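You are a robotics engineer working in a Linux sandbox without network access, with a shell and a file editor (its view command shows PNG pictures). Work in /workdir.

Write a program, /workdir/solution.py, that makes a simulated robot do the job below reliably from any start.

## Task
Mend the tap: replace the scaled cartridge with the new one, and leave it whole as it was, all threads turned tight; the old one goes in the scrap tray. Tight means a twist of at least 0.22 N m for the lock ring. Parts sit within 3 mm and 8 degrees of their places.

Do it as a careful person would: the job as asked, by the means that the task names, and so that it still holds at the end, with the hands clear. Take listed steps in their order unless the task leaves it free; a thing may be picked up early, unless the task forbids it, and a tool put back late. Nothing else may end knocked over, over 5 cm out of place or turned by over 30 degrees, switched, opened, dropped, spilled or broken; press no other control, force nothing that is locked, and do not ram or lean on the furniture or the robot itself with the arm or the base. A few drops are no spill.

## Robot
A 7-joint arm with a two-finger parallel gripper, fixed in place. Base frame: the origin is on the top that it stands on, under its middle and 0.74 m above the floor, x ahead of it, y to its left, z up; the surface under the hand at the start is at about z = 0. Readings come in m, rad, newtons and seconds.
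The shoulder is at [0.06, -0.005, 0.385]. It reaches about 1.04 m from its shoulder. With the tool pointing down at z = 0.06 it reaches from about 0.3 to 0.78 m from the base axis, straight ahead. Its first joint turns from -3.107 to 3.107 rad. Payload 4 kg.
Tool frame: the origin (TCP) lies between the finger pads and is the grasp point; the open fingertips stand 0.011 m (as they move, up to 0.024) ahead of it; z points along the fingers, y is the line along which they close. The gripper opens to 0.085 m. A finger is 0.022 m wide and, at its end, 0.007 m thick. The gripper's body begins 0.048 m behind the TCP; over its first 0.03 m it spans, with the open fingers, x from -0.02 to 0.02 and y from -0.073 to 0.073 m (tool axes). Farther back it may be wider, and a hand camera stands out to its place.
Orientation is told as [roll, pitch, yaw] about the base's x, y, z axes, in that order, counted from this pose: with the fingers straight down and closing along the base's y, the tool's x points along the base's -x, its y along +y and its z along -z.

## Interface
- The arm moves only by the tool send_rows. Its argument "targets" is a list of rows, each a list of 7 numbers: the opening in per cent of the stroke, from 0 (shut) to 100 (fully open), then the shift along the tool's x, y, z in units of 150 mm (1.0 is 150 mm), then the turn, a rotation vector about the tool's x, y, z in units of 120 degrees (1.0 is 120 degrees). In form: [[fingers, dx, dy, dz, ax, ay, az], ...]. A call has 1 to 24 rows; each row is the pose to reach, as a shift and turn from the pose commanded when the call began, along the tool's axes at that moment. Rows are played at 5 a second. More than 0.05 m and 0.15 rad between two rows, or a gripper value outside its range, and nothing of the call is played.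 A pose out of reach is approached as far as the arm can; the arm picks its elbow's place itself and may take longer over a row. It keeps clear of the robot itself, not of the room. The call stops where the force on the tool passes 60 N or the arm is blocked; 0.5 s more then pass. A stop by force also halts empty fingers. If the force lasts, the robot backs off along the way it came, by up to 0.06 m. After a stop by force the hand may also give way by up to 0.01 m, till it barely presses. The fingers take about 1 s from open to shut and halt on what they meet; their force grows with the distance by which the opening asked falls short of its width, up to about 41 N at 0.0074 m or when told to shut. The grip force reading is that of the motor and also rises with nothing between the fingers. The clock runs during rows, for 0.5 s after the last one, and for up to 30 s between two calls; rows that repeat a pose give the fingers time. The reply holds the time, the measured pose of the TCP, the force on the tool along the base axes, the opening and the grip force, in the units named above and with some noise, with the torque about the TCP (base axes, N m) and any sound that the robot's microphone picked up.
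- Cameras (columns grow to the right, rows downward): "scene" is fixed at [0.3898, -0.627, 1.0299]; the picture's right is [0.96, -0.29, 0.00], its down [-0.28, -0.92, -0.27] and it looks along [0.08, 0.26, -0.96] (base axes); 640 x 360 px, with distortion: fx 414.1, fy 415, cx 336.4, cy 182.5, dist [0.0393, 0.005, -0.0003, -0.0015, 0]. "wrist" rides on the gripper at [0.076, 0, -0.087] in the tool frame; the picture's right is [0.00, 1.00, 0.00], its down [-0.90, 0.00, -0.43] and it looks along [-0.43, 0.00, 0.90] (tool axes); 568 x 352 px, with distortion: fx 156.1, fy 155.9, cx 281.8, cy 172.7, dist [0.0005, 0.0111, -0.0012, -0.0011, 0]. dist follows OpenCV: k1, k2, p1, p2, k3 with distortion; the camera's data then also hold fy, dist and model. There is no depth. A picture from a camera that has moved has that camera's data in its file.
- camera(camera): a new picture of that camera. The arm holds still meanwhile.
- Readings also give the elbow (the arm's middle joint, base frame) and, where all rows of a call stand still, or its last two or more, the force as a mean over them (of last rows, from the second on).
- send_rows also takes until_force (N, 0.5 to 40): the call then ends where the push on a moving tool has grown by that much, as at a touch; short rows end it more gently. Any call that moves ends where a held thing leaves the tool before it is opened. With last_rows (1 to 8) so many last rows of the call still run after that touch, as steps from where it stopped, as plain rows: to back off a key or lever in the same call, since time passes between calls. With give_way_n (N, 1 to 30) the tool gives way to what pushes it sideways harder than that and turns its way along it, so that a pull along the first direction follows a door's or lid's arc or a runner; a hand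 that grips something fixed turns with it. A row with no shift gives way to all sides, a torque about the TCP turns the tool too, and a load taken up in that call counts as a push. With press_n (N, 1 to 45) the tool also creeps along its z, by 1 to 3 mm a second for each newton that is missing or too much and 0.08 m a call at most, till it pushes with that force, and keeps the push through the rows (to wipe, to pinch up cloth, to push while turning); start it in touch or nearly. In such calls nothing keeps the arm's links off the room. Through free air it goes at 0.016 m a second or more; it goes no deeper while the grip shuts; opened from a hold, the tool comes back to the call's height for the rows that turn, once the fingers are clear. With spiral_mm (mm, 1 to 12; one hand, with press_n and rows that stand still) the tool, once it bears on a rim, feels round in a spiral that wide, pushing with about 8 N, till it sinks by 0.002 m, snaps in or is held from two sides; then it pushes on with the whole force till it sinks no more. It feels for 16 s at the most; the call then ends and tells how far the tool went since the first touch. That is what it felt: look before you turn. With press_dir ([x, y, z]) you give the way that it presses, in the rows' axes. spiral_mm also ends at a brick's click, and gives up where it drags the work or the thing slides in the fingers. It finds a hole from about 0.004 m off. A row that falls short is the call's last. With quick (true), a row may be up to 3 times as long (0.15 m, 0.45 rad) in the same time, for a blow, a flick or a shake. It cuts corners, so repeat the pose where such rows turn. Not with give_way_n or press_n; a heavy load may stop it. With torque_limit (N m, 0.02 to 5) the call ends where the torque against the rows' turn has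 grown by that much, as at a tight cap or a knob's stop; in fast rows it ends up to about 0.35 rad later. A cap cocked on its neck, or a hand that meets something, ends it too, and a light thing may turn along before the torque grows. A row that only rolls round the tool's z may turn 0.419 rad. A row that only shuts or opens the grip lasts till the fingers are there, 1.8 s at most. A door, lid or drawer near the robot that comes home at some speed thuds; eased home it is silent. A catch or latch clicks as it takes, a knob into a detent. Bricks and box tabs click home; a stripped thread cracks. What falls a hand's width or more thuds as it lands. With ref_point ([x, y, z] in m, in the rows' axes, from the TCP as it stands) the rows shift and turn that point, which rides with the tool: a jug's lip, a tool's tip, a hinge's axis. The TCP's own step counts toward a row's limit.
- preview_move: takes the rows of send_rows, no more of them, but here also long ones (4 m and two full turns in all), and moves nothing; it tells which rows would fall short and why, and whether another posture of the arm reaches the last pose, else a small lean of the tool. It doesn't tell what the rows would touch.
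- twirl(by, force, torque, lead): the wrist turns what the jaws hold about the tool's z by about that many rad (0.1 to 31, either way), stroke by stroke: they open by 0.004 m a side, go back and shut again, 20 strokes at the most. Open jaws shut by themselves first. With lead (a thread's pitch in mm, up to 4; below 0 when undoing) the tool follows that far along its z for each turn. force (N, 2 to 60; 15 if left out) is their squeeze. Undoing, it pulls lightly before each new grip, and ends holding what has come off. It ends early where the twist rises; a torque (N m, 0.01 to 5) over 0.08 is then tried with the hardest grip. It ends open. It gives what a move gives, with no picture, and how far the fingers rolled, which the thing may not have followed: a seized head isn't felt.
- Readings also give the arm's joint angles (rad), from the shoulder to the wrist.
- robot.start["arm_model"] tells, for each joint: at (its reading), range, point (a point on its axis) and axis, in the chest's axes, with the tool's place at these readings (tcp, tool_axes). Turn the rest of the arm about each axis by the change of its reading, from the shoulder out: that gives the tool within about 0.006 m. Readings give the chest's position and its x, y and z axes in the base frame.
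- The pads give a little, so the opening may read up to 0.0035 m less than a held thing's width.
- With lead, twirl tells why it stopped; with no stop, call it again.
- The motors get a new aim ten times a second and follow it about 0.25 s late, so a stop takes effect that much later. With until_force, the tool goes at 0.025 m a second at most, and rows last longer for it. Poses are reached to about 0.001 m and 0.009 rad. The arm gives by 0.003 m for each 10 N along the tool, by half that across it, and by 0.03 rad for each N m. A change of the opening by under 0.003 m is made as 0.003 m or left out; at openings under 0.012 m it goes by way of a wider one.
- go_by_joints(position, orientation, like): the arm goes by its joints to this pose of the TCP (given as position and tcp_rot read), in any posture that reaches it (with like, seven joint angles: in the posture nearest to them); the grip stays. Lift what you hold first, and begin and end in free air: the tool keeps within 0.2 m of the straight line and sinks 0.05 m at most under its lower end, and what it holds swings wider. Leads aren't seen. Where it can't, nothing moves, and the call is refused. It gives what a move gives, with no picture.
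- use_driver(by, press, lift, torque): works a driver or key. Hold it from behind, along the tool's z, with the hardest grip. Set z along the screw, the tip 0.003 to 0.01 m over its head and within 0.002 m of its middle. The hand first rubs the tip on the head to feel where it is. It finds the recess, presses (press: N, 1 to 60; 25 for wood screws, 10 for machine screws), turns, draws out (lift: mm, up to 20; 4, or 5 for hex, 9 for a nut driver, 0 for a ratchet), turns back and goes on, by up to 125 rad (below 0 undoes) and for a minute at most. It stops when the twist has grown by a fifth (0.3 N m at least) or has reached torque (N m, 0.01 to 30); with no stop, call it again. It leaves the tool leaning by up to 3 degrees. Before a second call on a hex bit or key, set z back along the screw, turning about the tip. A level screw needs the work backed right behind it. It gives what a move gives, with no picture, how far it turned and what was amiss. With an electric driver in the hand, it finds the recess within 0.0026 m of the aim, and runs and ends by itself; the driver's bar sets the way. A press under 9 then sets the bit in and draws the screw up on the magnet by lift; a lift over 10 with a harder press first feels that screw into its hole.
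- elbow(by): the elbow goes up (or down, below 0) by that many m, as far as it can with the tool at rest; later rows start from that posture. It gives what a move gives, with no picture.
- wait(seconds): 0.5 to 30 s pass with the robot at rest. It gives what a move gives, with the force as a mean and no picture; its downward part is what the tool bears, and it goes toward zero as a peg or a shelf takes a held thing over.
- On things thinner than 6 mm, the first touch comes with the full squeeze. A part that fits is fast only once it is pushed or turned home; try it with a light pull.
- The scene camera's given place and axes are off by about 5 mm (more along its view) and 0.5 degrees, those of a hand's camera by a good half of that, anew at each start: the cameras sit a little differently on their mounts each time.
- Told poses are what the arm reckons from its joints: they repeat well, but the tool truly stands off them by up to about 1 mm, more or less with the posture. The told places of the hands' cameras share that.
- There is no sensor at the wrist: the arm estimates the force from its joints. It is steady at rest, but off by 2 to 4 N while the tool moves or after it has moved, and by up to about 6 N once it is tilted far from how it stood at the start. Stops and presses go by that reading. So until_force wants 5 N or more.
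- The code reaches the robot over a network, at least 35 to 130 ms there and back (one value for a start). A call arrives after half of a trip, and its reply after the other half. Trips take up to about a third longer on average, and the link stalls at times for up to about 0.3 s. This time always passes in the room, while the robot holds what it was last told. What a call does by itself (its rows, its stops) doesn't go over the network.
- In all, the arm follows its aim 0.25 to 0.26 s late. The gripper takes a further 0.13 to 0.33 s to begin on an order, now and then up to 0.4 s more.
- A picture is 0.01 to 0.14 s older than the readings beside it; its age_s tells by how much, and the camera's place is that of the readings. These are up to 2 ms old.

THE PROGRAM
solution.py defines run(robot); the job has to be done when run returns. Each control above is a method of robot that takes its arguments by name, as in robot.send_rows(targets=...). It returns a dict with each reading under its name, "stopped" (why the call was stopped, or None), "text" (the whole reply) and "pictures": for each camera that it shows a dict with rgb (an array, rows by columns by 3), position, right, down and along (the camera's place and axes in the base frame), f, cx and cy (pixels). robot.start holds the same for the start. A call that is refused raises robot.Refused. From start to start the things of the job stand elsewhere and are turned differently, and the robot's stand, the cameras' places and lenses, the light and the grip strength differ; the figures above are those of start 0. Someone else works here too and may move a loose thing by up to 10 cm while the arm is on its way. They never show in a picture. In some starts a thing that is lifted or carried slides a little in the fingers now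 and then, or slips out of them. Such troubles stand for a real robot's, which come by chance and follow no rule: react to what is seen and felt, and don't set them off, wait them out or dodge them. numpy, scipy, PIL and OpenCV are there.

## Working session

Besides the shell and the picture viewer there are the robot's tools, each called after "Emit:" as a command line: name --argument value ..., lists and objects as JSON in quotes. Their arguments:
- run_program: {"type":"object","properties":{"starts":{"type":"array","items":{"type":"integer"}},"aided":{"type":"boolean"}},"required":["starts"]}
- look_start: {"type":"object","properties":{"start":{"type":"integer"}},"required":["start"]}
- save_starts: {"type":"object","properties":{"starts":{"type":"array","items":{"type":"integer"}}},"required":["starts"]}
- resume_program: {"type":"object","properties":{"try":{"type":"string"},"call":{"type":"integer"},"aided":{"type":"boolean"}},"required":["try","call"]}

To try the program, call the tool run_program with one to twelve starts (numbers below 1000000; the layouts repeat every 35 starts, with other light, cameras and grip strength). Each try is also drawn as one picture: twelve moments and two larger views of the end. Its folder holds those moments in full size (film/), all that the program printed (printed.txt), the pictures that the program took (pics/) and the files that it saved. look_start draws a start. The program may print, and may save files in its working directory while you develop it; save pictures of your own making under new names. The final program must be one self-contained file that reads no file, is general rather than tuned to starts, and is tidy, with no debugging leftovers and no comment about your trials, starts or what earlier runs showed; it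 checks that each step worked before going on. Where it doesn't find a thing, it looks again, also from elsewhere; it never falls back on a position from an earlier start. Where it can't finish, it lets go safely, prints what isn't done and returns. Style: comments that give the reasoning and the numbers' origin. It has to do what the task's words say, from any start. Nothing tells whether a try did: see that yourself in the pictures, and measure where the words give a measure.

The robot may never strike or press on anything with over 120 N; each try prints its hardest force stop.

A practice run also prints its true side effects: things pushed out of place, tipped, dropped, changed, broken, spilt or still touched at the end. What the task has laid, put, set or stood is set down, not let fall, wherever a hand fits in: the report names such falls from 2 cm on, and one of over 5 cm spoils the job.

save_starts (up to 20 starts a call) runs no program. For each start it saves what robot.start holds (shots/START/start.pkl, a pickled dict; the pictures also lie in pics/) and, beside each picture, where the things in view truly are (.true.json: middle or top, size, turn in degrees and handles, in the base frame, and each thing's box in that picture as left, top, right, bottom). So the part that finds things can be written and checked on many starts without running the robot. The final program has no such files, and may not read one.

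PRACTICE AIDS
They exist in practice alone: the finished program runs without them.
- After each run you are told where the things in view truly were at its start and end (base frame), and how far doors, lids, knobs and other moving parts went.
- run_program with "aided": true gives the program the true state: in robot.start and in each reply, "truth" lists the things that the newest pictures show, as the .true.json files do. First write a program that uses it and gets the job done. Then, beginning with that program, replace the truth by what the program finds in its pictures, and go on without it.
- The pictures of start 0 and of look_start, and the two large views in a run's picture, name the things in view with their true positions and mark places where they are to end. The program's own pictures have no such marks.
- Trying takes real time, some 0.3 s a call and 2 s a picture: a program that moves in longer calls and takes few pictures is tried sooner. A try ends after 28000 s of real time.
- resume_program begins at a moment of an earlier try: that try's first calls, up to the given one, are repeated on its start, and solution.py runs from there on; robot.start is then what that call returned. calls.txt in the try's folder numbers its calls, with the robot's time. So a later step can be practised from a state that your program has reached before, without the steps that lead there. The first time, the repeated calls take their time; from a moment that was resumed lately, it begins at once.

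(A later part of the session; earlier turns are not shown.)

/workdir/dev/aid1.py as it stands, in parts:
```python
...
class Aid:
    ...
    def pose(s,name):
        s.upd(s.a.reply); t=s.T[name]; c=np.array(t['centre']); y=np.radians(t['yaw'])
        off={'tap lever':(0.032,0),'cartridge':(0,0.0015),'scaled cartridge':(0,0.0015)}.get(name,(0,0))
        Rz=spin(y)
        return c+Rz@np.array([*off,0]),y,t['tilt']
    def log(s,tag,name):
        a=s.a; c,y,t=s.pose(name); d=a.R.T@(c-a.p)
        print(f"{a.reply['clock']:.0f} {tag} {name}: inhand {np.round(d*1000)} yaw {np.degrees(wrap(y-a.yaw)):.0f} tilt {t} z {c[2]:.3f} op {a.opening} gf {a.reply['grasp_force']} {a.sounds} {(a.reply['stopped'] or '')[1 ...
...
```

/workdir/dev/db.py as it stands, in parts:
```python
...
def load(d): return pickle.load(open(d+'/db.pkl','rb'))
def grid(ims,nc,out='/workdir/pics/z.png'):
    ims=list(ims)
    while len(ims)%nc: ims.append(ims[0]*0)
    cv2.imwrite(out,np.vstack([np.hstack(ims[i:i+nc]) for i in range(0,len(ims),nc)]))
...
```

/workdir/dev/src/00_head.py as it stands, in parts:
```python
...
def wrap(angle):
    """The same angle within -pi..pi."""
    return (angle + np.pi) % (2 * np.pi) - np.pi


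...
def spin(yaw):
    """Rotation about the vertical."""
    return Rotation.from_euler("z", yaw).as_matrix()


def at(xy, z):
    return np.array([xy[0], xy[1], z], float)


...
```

```bash
cd /workdir && cat dev/aid1.py && cat dev/db.py dev/sum1.py
```

```text
import pickle
def lead(w): return 0.011+np.sqrt(0.0575**2-(w/2-0.0055)**2)-0.044
class Aid:
    def __init__(s,robot):
        s.r=robot; s.a=Arm(robot); s.n=0; s.T={}; s.upd(robot.start); s.db=[]
    def upd(s,rep):
        for t in rep['truth']: s.T[t['name']+('' if 'centre' in t else '_top')]=t
    def pic(s,tag,cam='wrist'):
        rep=s.r.camera(camera=cam); s.upd(rep); a=s.a
        P=dict(rep['pictures'][cam]); P.update(tcp=a.p,R=a.R,truth=rep['truth'],opening=a.opening,tag=tag,cam=cam,q=a.reply['joint angles'])
        s.db.append(P)
    def pose(s,name):
        s.upd(s.a.reply); t=s.T[name]; c=np.array(t['centre']); y=np.radians(t['yaw'])
        off={'tap lever':(0.032,0),'cartridge':(0,0.0015),'scaled cartridge':(0,0.0015)}.get(name,(0,0))
        Rz=spin(y)
        return c+Rz@np.array([*off,0]),y,t['tilt']
    def log(s,tag,name):
        a=s.a; c,y,t=s.pose(name); d=a.R.T@(c-a.p)
        print(f"{a.reply['clock']:.0f} {tag} {name}: inhand {np.round(d*1000)} yaw {np.degrees(wrap(y-a.yaw)):.0f} tilt {t} z {c[2]:.3f} op {a.opening} gf {a.reply['grasp_force']} {a.sounds} {(a.reply['stopped'] or '')[15:70]} {'SHORT' if 'out of reach' in a.reply['text'] else ''}"); a.sounds=[]
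def seg(p,a,b):
    d=b-a; t=np.clip((p-a)@d/max(d@d,1e-9),0,1); return np.linalg.norm(p-a-t*d)
def run(robot):
    s=Aid(robot)
    import contextlib
    with open('log.txt','w') as f, contextlib.redirect_stdout(f):
        try: job(s)
        except SystemExit: pass
        finally: pickle.dump(s.db,open('db.pkl','wb'))
def job(s):
    a=s.a; T=s.T
    if 'dome shroud' not in T: s.pic('x','scene')
    c,ty,_=s.pose('dome shroud'); X=c[:2]
    out=a.bearing(X)+np.pi
    a.swing(at(X,0.38),out); s.pic('over'); s.pic('scene','scene')
    ly=ty if abs(a.winding(X,ty))<np.pi/2 else ty+np.pi
    for k,w in enumerate((-2.3,-0.77,0.77,2.3)):
        a.swing(at(X,0.235 if k%2==0 else 0.27),out+w); s.pic('cal')
    ts=np.array(T['mixer tap']['centre'][:2]); 
    if 'mixer tap kit board' in T: b=T['mixer tap kit board']; bc=np.array(b['centre'][:2]); by=np.radians(b['yaw'])
    else:
        tr=np.array(T['scrap tray_top']['top'][:2]); by=np.radians(45*round(np.degrees(np.arctan2(*(tr-ts)[::-1]))/45)); bc=ts+0.03*heading(by); print('no board')
    obst=[(ts-0.05*heading(ty),ts+0.05*heading(ty),0.115),(np.array(T['scrap tray_top']['top'][:2]),)*2+(0.08,),(s.pose('cartridge')[0][:2],)*2+(0.05,)]
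    def spot(lever=False):
        best=None
        for u in np.arange(-0.38,0.381,0.01):
            for v in np.arange(-0.11,0.111,0.01):
                p=bc+spin(by)[:2,:2]@[u,v]; r=a.radius(p)
                if not 0.33<r<0.67: continue
                for y in ((by,by+np.pi) if lever else (by,)):
                    q=p-0.08*heading(y) if lever else p
                    if abs((q-bc)@heading(by))>0.41: continue
                    cl=min(min(seg(p,*o[:2]),seg(q,*o[:2])+0.03)-o[2] for o in obst)
                    sc=min(cl,0.07)-0.05*np.linalg.norm(p-X)
                    if best is None or sc>best[0]: best=(sc,p,y,q,cl)
        obst.append((best[1],best[3],0.03)); print('spot',best[1],best[4]); return best[1],best[2]
    def goodyaw(p,y,n=2):
        return min((y+k*2*np.pi/n for k in range(n)),key=lambda y:abs(a.winding(p,y)))
    def carry(name,p,yaw,z,lean=0):
        if a.p[2]<z-0.005: a.line(at(a.aim_p,z)); s.log('up',name)
        a.swing(at(p,z),yaw,lean); s.log('over',name)
    def held(name):
        return np.linalg.norm(s.pose(name)[0]-a.p)<0.06 and a.opening>0.005
    def put(name,p,yaw,z,w,lean=0):
        carry(name,p,yaw,0.26,lean); 
        a.line(at(p,z+0.012)); s.log('low',name); s.pic('held '+name)
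        if not held(name): s.pic('lost','scene'); a.robot.wait(seconds=2); s.pic('lost'); s.log('LOST',name); raise SystemExit
        a.rise(-0.03,step=0.002,until_force=5); s.log('touch',name)
        a.open_to(w); s.pic('left '+name); s.log('left',name); a.resync(); a.rise(0.04); s.pic('hover '+name); a.line(at(a.aim_p,0.26))
    def fetch(name,z,hover,n,lean=0,dy=0):
        c,y,_=s.pose(name); c0=c
        gy=lambda c,y: (goodyaw(c,y+dy,n) if n else goodyaw(c,by))if not lean else a.bearing(c)+np.pi
        a.swing(at(c,0.26),gy(c,y),lean); a.open_to(0.085); s.pic('high '+name)
        for k in range(8):
            c,y,_=s.pose(name); a.swing(at(c,hover),gy(c,y),lean); s.pic('hover '+name); c2,_,_=s.pose(name)
            if k and np.linalg.norm(c2-c)<0.0012: break
        if np.linalg.norm(c-c0)>0.003: print('MOVED',name,c-c0)
        a.line(at(c,z)); a.settle(at(c,z),attitude(gy(c,y),lean)); s.pic('around '+name); 
        if np.linalg.norm(s.pose(name)[0]-c)>0.003: print('MOVED LATE',name,s.pose(name)[0]-c); a.rise(0.1); return fetch(name,z,hover,n,lean,dy)
        a.shut(); s.log('grip',name); s.pic('grip '+name)
    def pull(name,z,yaw,lean=0):
        a.swing(at(X,0.26),yaw,lean); a.line(at(X,z+0.03)); s.pic('ontap '+name); a.line(at(X,z)); a.settle(at(X,z),attitude(yaw,lean)); s.pic('tap around '+name); a.shut(); s.log('grip',name); s.pic('tap grip '+name)
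        a.rise(0.012,step=0.002); s.log('pulled',name); a.rise(0.035,step=0.01); s.log('clear',name)
    P={}
    pull('tap lever',0.198,ly); p,y=spot(True); put('tap lever',p,y+ly-ty,0.034,0.075)
    pull('dome shroud',0.168,out); p,y=spot(); put('dome shroud',p,goodyaw(p,by),0.032,0.08)
    a.swing(at(X,0.26),out); a.line(at(X,0.2)); s.pic('ontap lock ring'); z=0.170
    for k in range(10):
        a.swing(at(X,0.2 if k==0 else z),out-1.5); a.line(at(X,z)); a.settle(at(X,z),attitude(out-1.5)); 
        if k==0: s.pic('tap around lock ring')
        a.shut(); z+=0.0015*3/6.283
        a.line(at(a.aim_p,z),attitude(out+1.5)); 
        if k<5: a.open_to(0.06); continue
        a.rise(0.003,rest=2); lag=a.aim_p[2]-a.p[2]; print('stroke',k,round(lag*1000,1),a.force,s.pose('lock ring'))
        if lag<0.0012: break
        a.rise(-0.003); a.open_to(0.06)
    s.pic('tap grip lock ring'); a.rise(0.04,step=0.01); s.log('clear','lock ring')
    p,y=spot(); put('lock ring',p,goodyaw(p,by),0.031,0.075)
    a.swing(at(X,0.26),out); a.line(at(X,0.2)); 
    for w in (ty+np.pi/2,): a.swing(at(X,0.19),w); s.pic('notch old')
    print('old yaw - tap yaw',np.degrees(wrap(s.pose('scaled cartridge')[1]-ty)))
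    tr=np.array(T['scrap tray_top']['top']); lean=float(np.arcsin(np.clip((a.radius(tr)-0.68)/0.31,0,0.55)))
    pull('scaled cartridge',0.187,out+(1.57 if a.radius(X)<0.45 else 0),lean)
    carry('scaled cartridge',tr,a.bearing(tr)+np.pi,0.25,lean); a.line(at(tr,0.12)); s.pic('tray'); s.upd(a.reply); tr2=np.array(T['scrap tray_top']['top'])
    if np.linalg.norm(tr2-tr)>0.003: print('MOVED tray',tr2-tr)
    a.line(at(tr2,0.12)); a.line(at(tr2,0.089)); s.log('low','scaled cartridge');a.rise(-0.03,step=0.002,until_force=5); a.open_to(0.05); s.log('left','scaled cartridge'); a.resync(); a.rise(0.04); s.pic('in tray'); a.line(at(a.aim_p,0.25))
    a.swing(at(X,0.25),ty+np.pi/2); a.open_to(0.085); a.line(at(X,0.18)); s.pic('empty'); a.line(at(X,0.26))
    c=s.pose('cartridge')[0]
    if a.radius(c)>0.66:
        fetch('cartridge',0.073,0.105,0,0.35); p,y=spot(); put('cartridge',p,a.bearing(p)+np.pi,0.073,0.06,0.35)
    s.pose('cartridge'); oy=ty
    dy=goodyaw(X,ty,4)-ty
    c,y,_=s.pose('cartridge')
    dy=min((k*np.pi/2 for k in range(4)),key=lambda d:max(abs(a.winding(X,ty+d)),abs(a.winding(c,y+d))))
    fetch('cartridge',0.083,0.105,1,0,dy)
    def place(name,z0,z1,yaw,push):
        carry(name,X,yaw,0.26); a.line(at(X,z0)); a.settle(at(X,z0),attitude(yaw)); s.log('above',name); s.pic('above '+name)
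        if not held(name): s.pic('lost','scene'); a.robot.wait(seconds=2); s.pic('lost'); s.log('LOST',name); raise SystemExit
        d=s.pose(name)[0]-a.p
        if np.hypot(*d[:2])>0.0012: a.line(a.aim_p-at(d,0)); print('shift',d)
        for k in range(4):
            a.line(at(a.aim_p,z1-0.003),step=0.002,until_force=6); s.log('down',name)
            if a.p[2]<z1+0.003: break
        if push:
            a.sounds=[]
            for k in range(8):
                a.rise(-0.002,rest=2)
                if a.sounds: break
            print('push',k,a.force,a.p[2],a.sounds); a.resync
            a.rise(a.p[2]-a.aim_p[2])
    place('cartridge',0.236,0.197,ty+dy,False); a.open_to(0.06); s.log('left','cartridge'); a.resync(); s.pic('seated cartridge'); a.line(at(X,0.26))
    fetch('lock ring',0.031,0.06,0)
    place('lock ring',0.218,0.1745,out+1.5,False); z=0.174
    for k in range(10):
        z-=0.0015*3/6.283; y0=a.yaw
        if not a.line(at(a.aim_p,z),attitude(out-1.5),turn=0.13,torque_limit=0.3): 
            print('tight',k,a.reply['stopped'][:50],wrap(a.yaw-y0),s.pose('lock ring')); break
        a.open_to(0.06); a.swing(at(X,z),out+1.5); a.settle(at(X,z),attitude(out+1.5)); a.shut()
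    o=[]
    for k in range(8):
        a.line(R=spin(-0.025)@a.aim_R); lag=Rotation.from_matrix(a.R@a.aim_R.T).as_rotvec()[2]; o.append((round(lag*1000),a.reply['moment'][2]))
    print(o,a.sounds)
    a.open_to(0.08); a.resync(); s.pic('seated lock ring'); a.line(at(X,0.26))
    fetch('dome shroud',0.032,0.062,0); place('dome shroud',0.22,0.170,out,True); a.open_to(0.085); s.log('left','dome shroud'); a.resync(); a.rise(0.03); s.pic('seated dome shroud'); a.line(at(X,0.26))
    fetch('tap lever',0.034,0.066,1,0,ly-ty); place('tap lever',0.222,0.2,ly,True); a.open_to(0.085); s.log('left','tap lever'); a.resync(); a.rise(0.035); s.pic('seated tap lever'); a.line(at(X,0.33))
import pickle,cv2,numpy as np,glob,sys
def load(d): return pickle.load(open(d+'/db.pkl','rb'))
def grid(ims,nc,out='/workdir/pics/z.png'):
    ims=list(ims)
    while len(ims)%nc: ims.append(ims[0]*0)
    cv2.imwrite(out,np.vstack([np.hstack(ims[i:i+nc]) for i in range(0,len(ims),nc)]))
def crop(rgb,box,sc,label=''):
    x0,y0,x1,y1=box
    im=cv2.resize(np.ascontiguousarray(rgb[y0:y1,x0:x1,::-1]),None,fx=sc,fy=sc,interpolation=cv2.INTER_CUBIC)
    if label: cv2.putText(im,label,(3,14),0,0.5,(0,255,255),1)
    return im
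import sys,re,glob,numpy as np
for d in sys.argv[1:]:
    print('==',d); prev=None
    for l in open(d+'/log.txt'):
        m=re.match(r'(\d+) (\w+) ([\w ]+): inhand \[(.*?)\] yaw (-?\d+) tilt (\d+) z (\S+) op (\S+) gf (\S+) (.*)',l)
        if m:
            v=np.array(m[4].split(),float); cur=(m[3],v,int(m[5]),int(m[6]),m[2])
            if prev and prev[0]==cur[0] and m[2] not in('grip','left') and (np.abs(v-prev[1]).max()>2.1 or abs((cur[2]-prev[2]+180)%360-180)>2 or abs(cur[3]-prev[3])>1):
                print(' ',m[1],m[3],prev[4],'->',m[2],prev[1],v,'yaw',prev[2],cur[2],'tilt',cur[3],m[8],m[10][:60])
            elif 'SHORT' in l: print(' ',l[:50],'SHORT')
            prev=cur
        elif l.startswith(('MOVED','push','old','shift','tight')): print(' ',l.strip()[:75]) if not l.startswith('old yaw - tap yaw 0.0') else 0
```

View /workdir/start0/pics/000_scene.png

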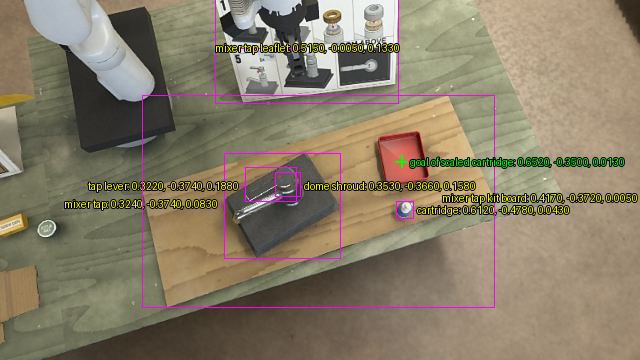

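View /workdir/start0/pics/000_wrist.png

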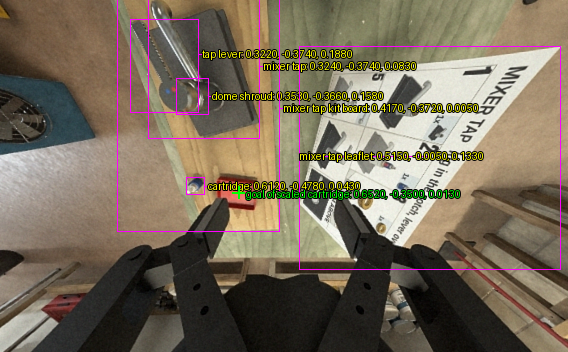

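```bash
cd /workdir && cat start0/pics/000_wrist.json; echo; cat start0/pics/000_scene.json; echo; ls shots/0 shots/0/pics; cat shots/0/pics/*scene*.true.json | head -c 3500; python -c "
import pickle
s=pickle.load(open('shots/0/start.pkl','rb'))
print(s.keys()); print({k:(v if k!='rgb' else v.shape) for k,v in s['pictures']['wrist'].items()})
print(s['arm_model'])
"
```

```text
{"position": [0.3563, -0.198, 0.4712], "right": [0.0014, 1.0, -0.0015], "down": [0.9026, -0.0006, 0.4304], "along": [0.4304, -0.002, -0.9026], "f": 156.1, "cx": 281.8, "cy": 172.7, "fy": 155.9, "dist": [0.0005, 0.0111, -0.0012, -0.0011, 0], "model": "radial", "age_s": 0.126}
{"position": [0.3898, -0.627, 1.0299], "right": [0.9566, -0.2913, 0.0], "down": [-0.2805, -0.9213, -0.2692], "along": [0.0784, 0.2575, -0.9631], "f": 414.1, "cx": 336.4, "cy": 182.5, "fy": 415.0, "dist": [0.0393, 0.005, -0.0003, -0.0015, 0], "model": "radial", "age_s": 0.113}
shots/0:
pics
start.pkl

shots/0/pics:
000_scene.json
000_scene.png
000_scene.true.json
000_wrist.json
000_wrist.png
000_wrist.true.json
{"time_s": 0.0, "things": [{"name": "mixer tap", "centre": [0.324, -0.374, 0.083], "size": [0.24, 0.17, 0.148], "yaw": 15.0, "tilt": 0, "foot_top_z": [0.009, 0.157], "box": [224, 153, 340, 258]}, {"name": "cartridge", "centre": [0.612, -0.478, 0.043], "size": [0.035, 0.038, 0.068], "yaw": 104.0, "tilt": 0, "foot_top_z": [0.009, 0.077], "box": [396, 201, 413, 218]}, {"name": "dome shroud", "centre": [0.353, -0.366, 0.158], "size": [0.055, 0.055, 0.026], "yaw": 15.0, "tilt": 0, "foot_top_z": [0.145, 0.172], "box": [275, 172, 300, 196]}, {"name": "tap lever", "centre": [0.322, -0.374, 0.188], "size": [0.111, 0.047, 0.029], "yaw": 15.0, "tilt": 0, "foot_top_z": [0.173, 0.202], "box": [245, 167, 296, 201]}, {"name": "scrap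 tray", "top": [0.652, -0.35, 0.013], "size": [0.102, 0.122], "yaw": 172.0}, {"name": "mixer tap leaflet", "centre": [0.515, -0.005, 0.133], "size": [0.42, 0.193, 0.265], "yaw": -9.0, "tilt": 0, "foot_top_z": [0.0, 0.265], "box": [215, -3, 398, 103]}, {"name": "mixer tap kit board", "centre": [0.417, -0.372, 0.005], "size": [0.84, 0.3, 0.009], "yaw": 2.0, "tilt": 0, "foot_top_z": [0.0, 0.009], "box": [142, 95, 494, 307]}]}dict_keys(['stopped', 'text', 'clock', 'position', 'tcp_rot', 'contact_force', 'moment', 'opening', 'grasp_force', 'joint angles', 'elbow', 'chest position', 'chest axes', 'pictures', 'arm_model'])
{'position': array([ 0.3563, -0.198 ,  0.4712]), 'right': array([ 0.0014,  1.    , -0.0015]), 'down': array([ 9.026e-01, -6.000e-04,  4.304e-01]), 'along': array([ 0.4304, -0.002 , -0.9026]), 'f': 156.1, 'cx': 281.8, 'cy': 172.7, 'fy': 155.9, 'dist': array([ 0.0005,  0.0111, -0.0012, -0.0011,  0.    ]), 'model': 'radial', 'age_s': 0.126, 'rgb': (352, 568, 3)}
{'at': [-0.0356, 0.32149, 0.62657, 1.59383, -0.19426, 1.28997, -2.45044], 'range': [[-3.05433, 3.05433], [-2.19911, 2.19911], [-3.05433, 3.05433], [0.03491, 2.53073], [-3.05433, 3.05433], [-2.04204, 2.04204], [-3.05433, 3.05433]], 'point': [[0.06, 0.0, -0.1283], [0.0598, -0.0054, 0.0], [0.126, -0.0141, 0.1996], [0.1962, -0.0115, 0.3981], [0.3541, -0.1342, 0.339], [0.4325, -0.199, 0.3096], [0.4326, -0.1988, 0.1421]], 'axis': [[0.0, 0.0, 1.0], [0.0357, 0.9994, 0.0], [-0.3157, 0.0113, -0.9488], [0.5849, 0.7897, -0.1853], [-0.7397, 0.613, 0.2777], [0.6382, 0.7699, 0.0003], [0.0003, -0.0006, 1.0]], 'slides': [False, False, False, False, False, False, False], 'tcp': [0.4325, -0.1987, 0.0001], 'tool_axes': [[-1.0, 0.0009, 0.0003], [0.0009, 1.0, 0.0006], [-0.0003, 0.0006, -1.0]]}
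```

```bash
cd /workdir && cat >> dev/db.py <<'EOF'
import json
def shot(n):
    s=pickle.load(open(f'/workdir/shots/{n}/start.pkl','rb'))
    T={}
    for f in glob.glob(f'/workdir/shots/{n}/pics/*.true.json'):
        for t in json.load(open(f))['things']: T[t['name']+('' if 'centre' in t else '_top')]=t
    return s,T
EOF
python -c "
import sys; sys.path.insert(0,'dev')
from db import *
for k,rng in enumerate((range(0,12),range(12,24),range(24,35))):
    ims=[]
    for n in rng:
        s,T=shot(n); im=s['pictures']['scene']['rgb'][:,:,::-1].copy(); im=cv2.resize(im,(512,288),interpolation=cv2.INTER_AREA); cv2.putText(im,str(n),(3,14),0,0.5,(0,255,255),1); ims.append(im)
    grid(ims,3,f'pics/sc{k}.png')
"
```

```text
(no output)
```

View /workdir/pics/sc0.png

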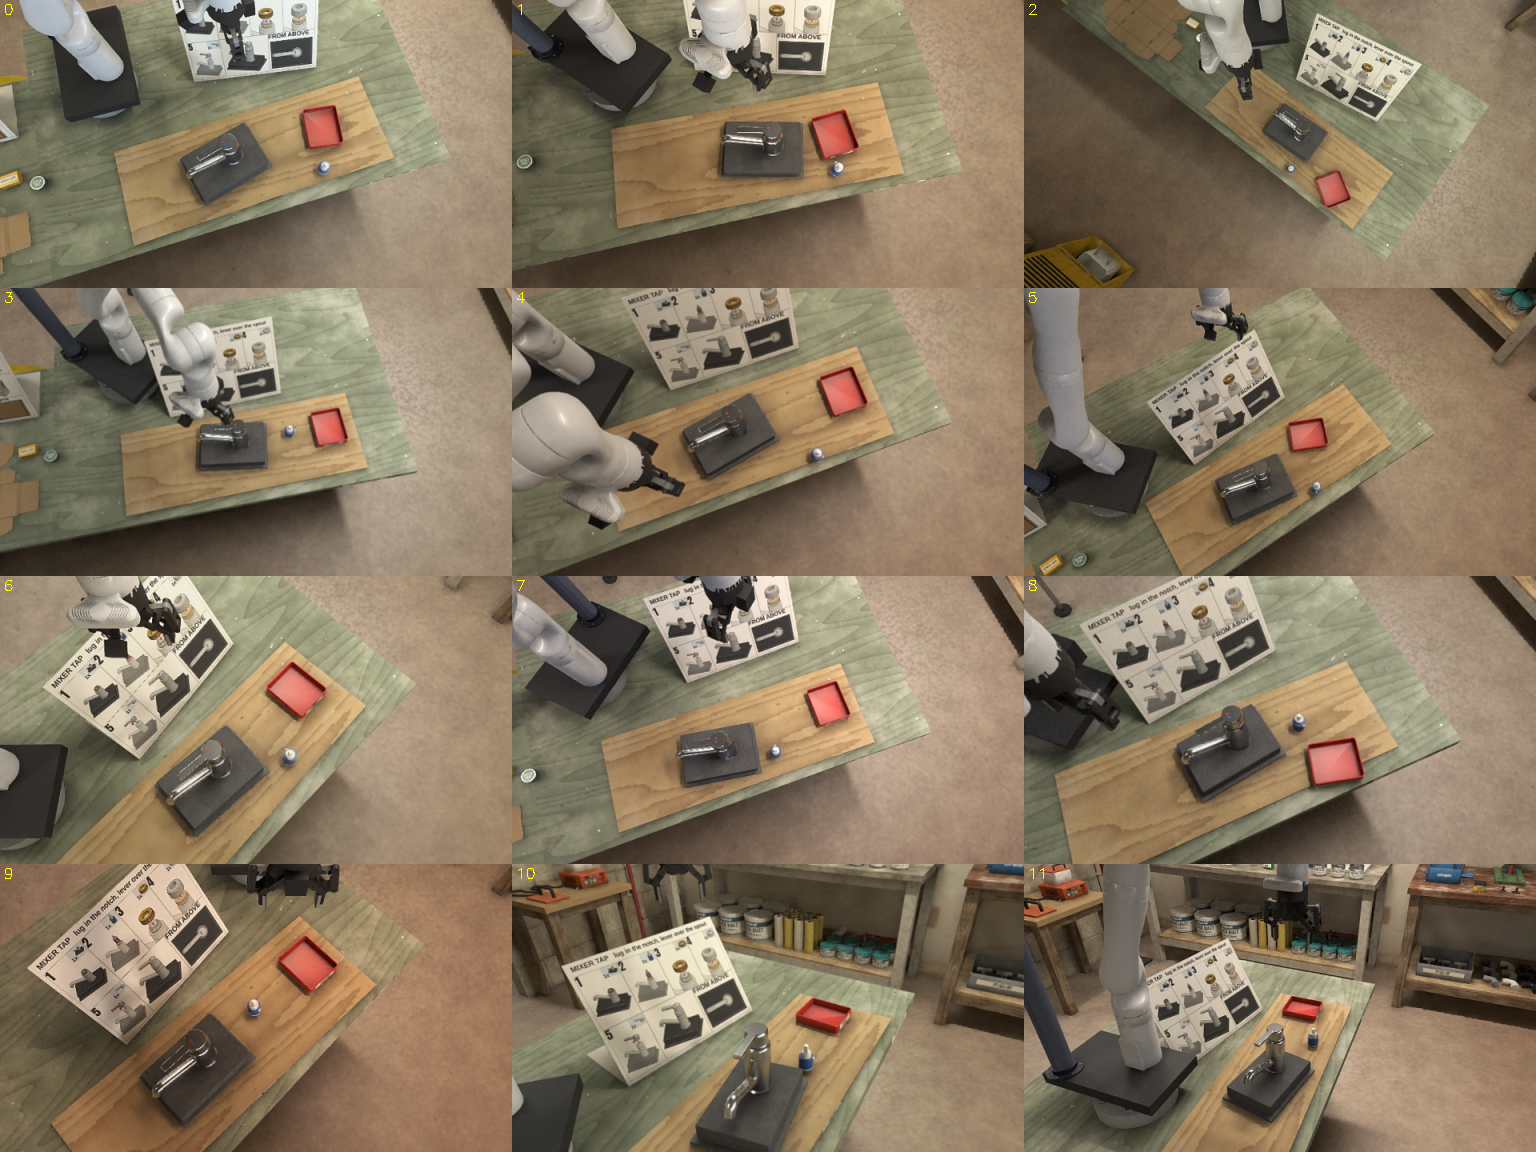

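View /workdir/pics/sc1.png

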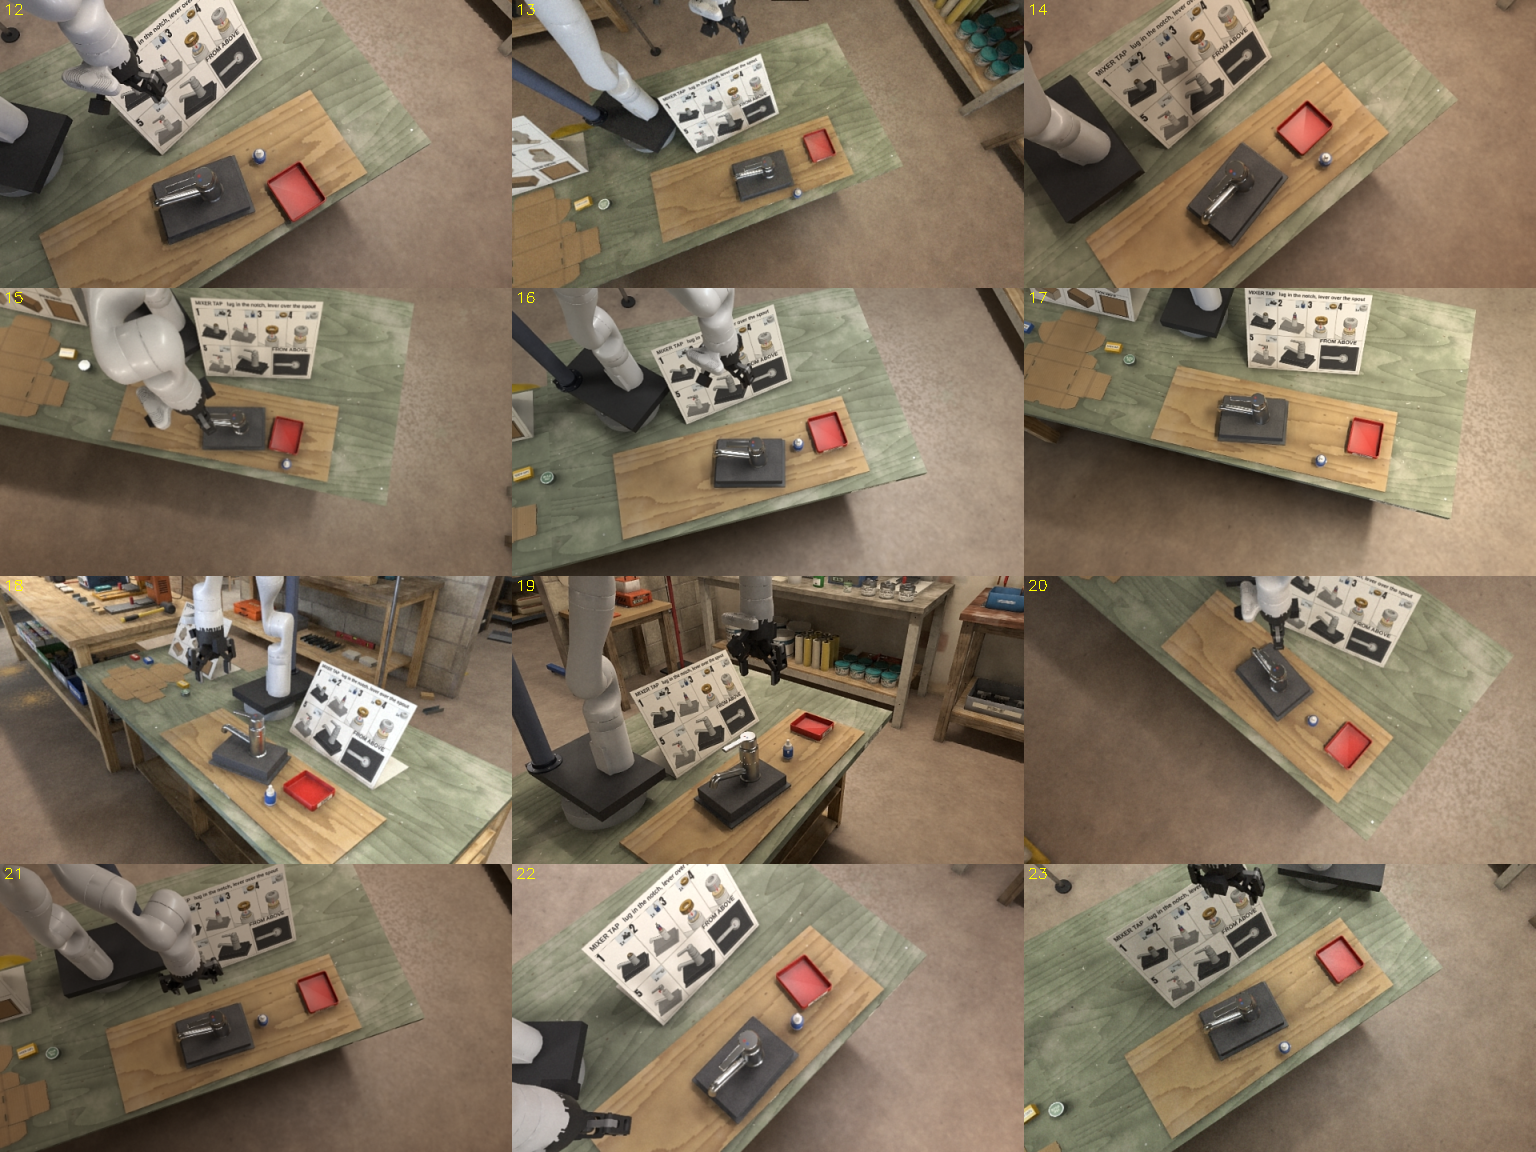

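View /workdir/pics/sc2.png

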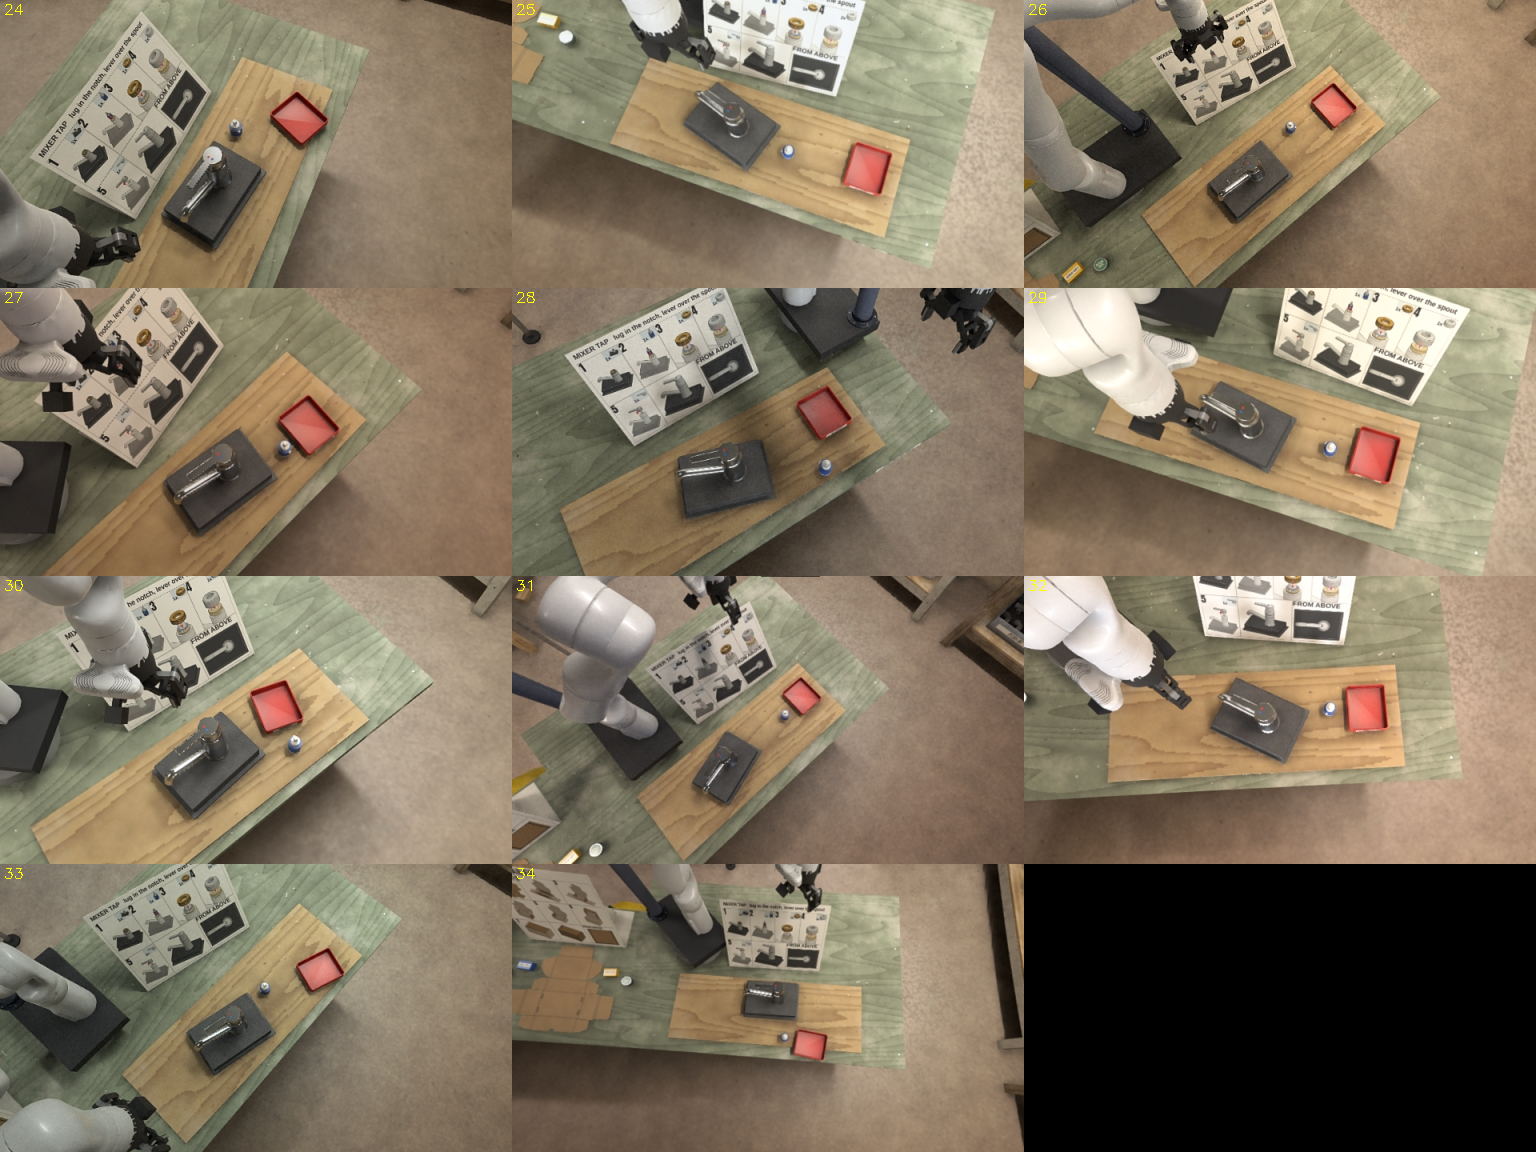

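```bash
cd /workdir && cat > dev/src/20_view.py <<'EOF'


class View:
    """One picture with its camera. `mount` (shift, turn; camera axes) corrects the told camera pose."""

    def __init__(self, picture, mount=np.zeros(6)):
        self.rgb = picture["rgb"].astype(np.float32)
        self.told_origin = np.array(picture["position"], float)
        # The axes are told to four places only, so they are made square again.
        self.told_axes = Rotation.from_matrix([picture["right"], picture["down"], picture["along"]]).as_matrix()
        self.focal = np.array([picture["f"], picture.get("fy", picture["f"])])
        self.middle = np.array([picture["cx"], picture["cy"]])
        self.dist = np.array(picture.get("dist", np.zeros(5)), float)
        self.remount(mount)

    def remount(self, mount):
        self.origin = self.told_origin + mount[:3] @ self.told_axes
        self.axes = Rotation.from_rotvec(mount[3:]).as_matrix() @ self.told_axes

    def project(self, points):
        """Pixels of base-frame points (any shape, last axis xyz); far outside for those not ahead."""
        q = (points - self.origin) @ self.axes.T
        ahead = q[..., 2] > 0.01
        depth = np.where(ahead, q[..., 2], 1.0)
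        x, y = q[..., 0] / depth, q[..., 1] / depth
        rr = x * x + y * y
        k1, k2, p1, p2, k3 = self.dist
        gain = 1 + rr * (k1 + rr * (k2 + rr * k3))
        bent = np.stack([x * gain + 2 * p1 * x * y + p2 * (rr + 2 * x * x),
                         y * gain + p1 * (rr + 2 * y * y) + 2 * p2 * x * y], -1)
        # Well beyond the picture's corners the lens formula folds back into it.
        corner = np.sum((self.middle / self.focal) ** 2)
        return np.where((ahead & (rr < 1.5 * corner))[..., None], bent * self.focal + self.middle, -1e4)

    def rays(self, pixels):
        flat = (np.reshape(pixels, (-1, 1, 2)) - self.middle) / self.focal
        flat = cv2.undistortPoints(flat.astype(float), np.eye(3), self.dist).reshape(-1, 2)
        return np.column_stack([flat, np.ones(len(flat))]) @ self.axes

    def on_level(self, pixels, z):
        """Where the pixels' rays meet the height z."""
        rays = self.rays(pixels)
        return self.origin + rays * ((z - self.origin[2]) / rays[:, 2:])

    def inside(self, pixels, margin=2):
        height, width = self.rgb.shape[:2]
        return np.all((pixels >= margin) & (pixels <= [width - 1 - margin, height - 1 - margin]), -1)

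    def plan(self, centre, half, z, pitch):
        """The picture laid flat at height z: colours [ix, iy], which are in view, and their places."""
        ticks = np.arange(-round(half / pitch), round(half / pitch) + 1) * pitch
        x, y = np.meshgrid(centre[0] + ticks, centre[1] + ticks, indexing="ij")
        pixels = self.project(np.stack([x, y, np.full_like(x, z)], -1)).astype(np.float32)
        return cv2.remap(self.rgb, pixels, None, cv2.INTER_LINEAR), self.inside(pixels), np.stack([x, y], -1)
EOF
cat > dev/lib.py <<'EOF'
import glob,sys
sys.path.insert(0,'/workdir/dev')
from db import *
for f in sorted(glob.glob('/workdir/dev/src/[0-3]*.py')): exec(compile(open(f).read(),f,'exec'))
np.set_printoptions(precision=3,suppress=True,linewidth=170)
RUNS=['/workdir/runs/021_start0']+sorted(glob.glob('/workdir/runs/022_start*'),key=lambda s:int(s.split('start')[1]))
def truth(P): return {t['name']+('' if 'centre' in t else '_top'):t for t in P['truth']}
EOF
cat > /tmp/a.py <<'EOF'
exec(open('/workdir/dev/lib.py').read())
rows=[]
for n in range(35):
    s,T=shot(n); v=View(s['pictures']['scene'])
    b=T['mixer tap kit board']; by=np.radians(b['yaw']); bc=np.array(b['centre']); t=T['mixer tap']; ty=np.radians(t['yaw'])
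    def col(P):
        px=v.project(np.array(P)); px=px[v.inside(px)].round().astype(int); c=np.median(v.rgb[px[:,1],px[:,0]],0); return np.array([np.log(c[0]/c[1]),np.log(c[1]/c[2]),c.mean()/100])
    U=np.linspace(-1,1,15)
    wood=col([bc+spin(by)@[.4*u,.13*w,.004] for u in U for w in U])
    green=col([bc+spin(by)@[.4*u,w,-.005] for u in U for w in (-.165,.165)])
    pl=col([at(t['centre'],.04)+spin(ty)@[.1*u,.07*w,0] for u in U for w in U])
    tr=col([np.array(T['scrap tray_top']['top'])+[.03*u,.03*w,0] for u in U for w in U])
    loc=lambda p:(spin(-by)@(at(p,0)-at(bc,0)))[:2]
    print(n,wood,green,pl,tr,'by',b['yaw'],'tap',loc(t['centre']),round(np.degrees(wrap(ty-by))),'tray',loc(T['scrap tray_top']['top']),'cart',loc(T['cartridge']['centre']))
EOF
python /tmp/a.py
```

```text
0 [0.177 0.355 1.293] [-0.014  0.239  1.327] [0.013 0.053 0.77 ] [0.726 0.143 1.377] by 2.0 tap [-0.093  0.001] 13 tray [0.236 0.014] cart [ 0.191 -0.113]
1 [0.265 0.362 1.12 ] [0.043 0.263 1.177] [0.087 0.095 0.77 ] [0.821 0.147 1.31 ] by -46.0 tap [ 0.021 -0.002] -11 tray [0.241 0.002] cart [ 0.224 -0.104]
2 [0.218 0.35  1.13 ] [0.039 0.275 1.068] [0.041 0.087 0.71 ] [0.654 0.111 1.337] by -46.0 tap [-0.024  0.019] 4 tray [ 0.256 -0.075] cart [ 0.061 -0.118]
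3 [0.207 0.304 1.207] [-0.022  0.218  1.303] [0.038 0.067 0.763] [0.702 0.083 1.483] by -44.0 tap [-0.029  0.019] -9 tray [0.32  0.018] cart [0.177 0.028]
4 [0.254 0.307 1.22 ] [0.027 0.249 1.188] [0.085 0.092 0.68 ] [0.645 0.117 1.493] by -46.0 tap [-0.043  0.006] 11 tray [0.32  0.022] cart [ 0.178 -0.134]Traceback (most recent call last):
  File "/tmp/a.py", line 5, in <module>
    b=T['mixer tap kit board']; by=np.radians(b['yaw']); bc=np.array(b['centre']); t=T['mixer tap']; ty=np.radians(t['yaw'])
      ~^^^^^^^^^^^^^^^^^^^^^^^
KeyError: 'mixer tap kit board'
```

```bash
cd /workdir && sed -i "s/    b=T\['mixer tap kit board'\]/    if 'mixer tap kit board' not in T: print(n,list(T)); continue\n    b=T['mixer tap kit board']/" /tmp/a.py && python /tmp/a.py | tail -30
```

```text
5 ['mixer tap', 'cartridge', 'dome shroud', 'tap lever', 'scrap tray_top', 'mixer tap leaflet']
6 [0.223 0.328 1.347] [0.007 0.21  1.437] [0.045 0.084 0.86 ] [0.547 0.1   1.647] by -43.0 tap [-0.007  0.018] -5 tray [0.321 0.021] cart [ 0.164 -0.091]
7 ['mixer tap', 'cartridge', 'dome shroud', 'tap lever', 'scrap tray_top', 'mixer tap leaflet']
8 ['mixer tap', 'cartridge', 'dome shroud', 'tap lever', 'scrap tray_top']
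9 ['mixer tap', 'cartridge', 'dome shroud', 'tap lever', 'scrap tray_top', 'scrap tray']
10 ['mixer tap', 'cartridge', 'dome shroud', 'tap lever', 'scrap tray_top', 'mixer tap leaflet']
11 [0.243 0.337 1.305] [0.007 0.223 1.403] [0.067 0.102 0.713] [0.802 0.101 1.433] by 1.0 tap [-0.089 -0.016] -12 tray [0.319 0.02 ] cart [ 0.14  -0.076]
12 [0.259 0.297 1.063] [0.043 0.279 1.073] [0.043 0.045 0.68 ] [0.703 0.083 1.327] by -46.0 tap [-0.009  0.017] -9 tray [ 0.217 -0.096] cart [0.178 0.039]
13 ['mixer tap', 'cartridge', 'dome shroud', 'tap lever', 'scrap tray_top', 'mixer tap leaflet']
14 ['mixer tap', 'cartridge', 'dome shroud', 'tap lever', 'scrap tray_top', 'mixer tap leaflet', 'scrap tray']
15 [0.214 0.322 1.077] [0.034 0.292 1.062] [0.057 0.076 0.677] [1.052 0.146 0.93 ] by -44.0 tap [ 0.033 -0.018] 10 tray [ 0.236 -0.008] cart [ 0.255 -0.116]
16 [0.202 0.317 1.23 ] [-0.019  0.19   1.273] [0.038 0.013 0.787] [0.698 0.045 1.493] by -43.0 tap [ 0.031 -0.015] -16 tray [0.32  0.017] cart [ 0.205 -0.002]
17 ['mixer tap', 'cartridge', 'dome shroud', 'tap lever', 'scrap tray_top', 'mixer tap leaflet']
18 [0.216 0.306 1.335] [-0.022  0.205  1.303] [0.057 0.012 0.873] [1.278 0.179 1.103] by 0.0 tap [-0.054  0.012] 20 tray [0.195 0.051] cart [ 0.145 -0.068]
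19 [0.258 0.375 1.113] [0.048 0.258 0.95 ] [0.118 0.134 0.64 ] [0.825 0.14  1.273] by -1.0 tap [-0.095  0.003] -8 tray [0.321 0.018] cart [ 0.129 -0.004]
20 [0.268 0.342 1.147] [0.03  0.242 1.243] [0.066 0.056 0.733] [0.933 0.112 1.257] by -46.0 tap [-0.024  0.024] -9 tray [0.32 0.02] cart [0.172 0.004]
21 [0.277 0.368 0.913] [0.175 0.307 0.942] [0.097 0.108 0.49 ] [0.716 0.099 1.12 ] by 91.0 tap [-0.071 -0.002] -2 tray [0.319 0.021] cart [ 0.101 -0.012]
22 ['mixer tap', 'cartridge', 'dome shroud', 'tap lever', 'scrap tray_top']
23 ['mixer tap', 'cartridge', 'dome shroud', 'tap lever', 'scrap tray_top', 'mixer tap leaflet']
24 ['mixer tap', 'cartridge', 'dome shroud', 'tap lever', 'scrap tray_top']
25 [0.181 0.335 1.467] [0.011 0.192 1.323] [0.033 0.069 0.89 ] [0.693 0.091 1.5  ] by 91.0 tap [-0.098  0.017] -17 tray [0.319 0.017] cart [ 0.086 -0.009]
26 ['mixer tap', 'cartridge', 'dome shroud', 'tap lever', 'scrap tray_top', 'mixer tap leaflet']
27 ['mixer tap', 'cartridge', 'dome shroud', 'tap lever', 'scrap tray_top', 'mixer tap leaflet']
28 ['mixer tap', 'cartridge', 'dome shroud', 'tap lever', 'scrap tray_top', 'scrap tray']
29 [0.234 0.334 1.47 ] [0.043 0.251 1.185] [0.054 0.057 0.9  ] [0.847 0.106 1.397] by 90.0 tap [-0.04 -0.01] -9 tray [0.32  0.021] cart [ 0.202 -0.001]
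30 [0.177 0.329 1.457] [0.019 0.223 1.503] [0.012 0.036 0.833] [0.693 0.072 1.507] by -45.0 tap [0.004 0.017] 6 tray [0.239 0.031] cart [ 0.206 -0.086]
31 ['mixer tap', 'cartridge', 'dome shroud', 'tap lever', 'scrap tray_top', 'mixer tap leaflet']
32 [0.244 0.344 1.403] [0.07  0.26  1.365] [0.095 0.069 0.91 ] [0.669 0.127 1.61 ] by -45.0 tap [0.013 0.003] -28 tray [0.32  0.021] cart [0.213 0.022]
33 ['mixer tap', 'cartridge', 'dome shroud', 'tap lever', 'scrap tray_top']
34 ['mixer tap', 'cartridge', 'dome shroud', 'tap lever', 'scrap tray_top', 'mixer tap leaflet']
```

```bash
cd /workdir && cat > /tmp/a.py <<'EOF'
exec(open('/workdir/dev/lib.py').read())
ims=[]
for d in [RUNS[i] for i in (0,3,8,10)]:
    D=load(d)
    for P in [P for P in D if P['tag'] in('over','cal')][:3]:
        ims.append(P['rgb'][:,:,::-1])
grid(ims,3)
EOF
python /tmp/a.py
```

```text
(no output)
```

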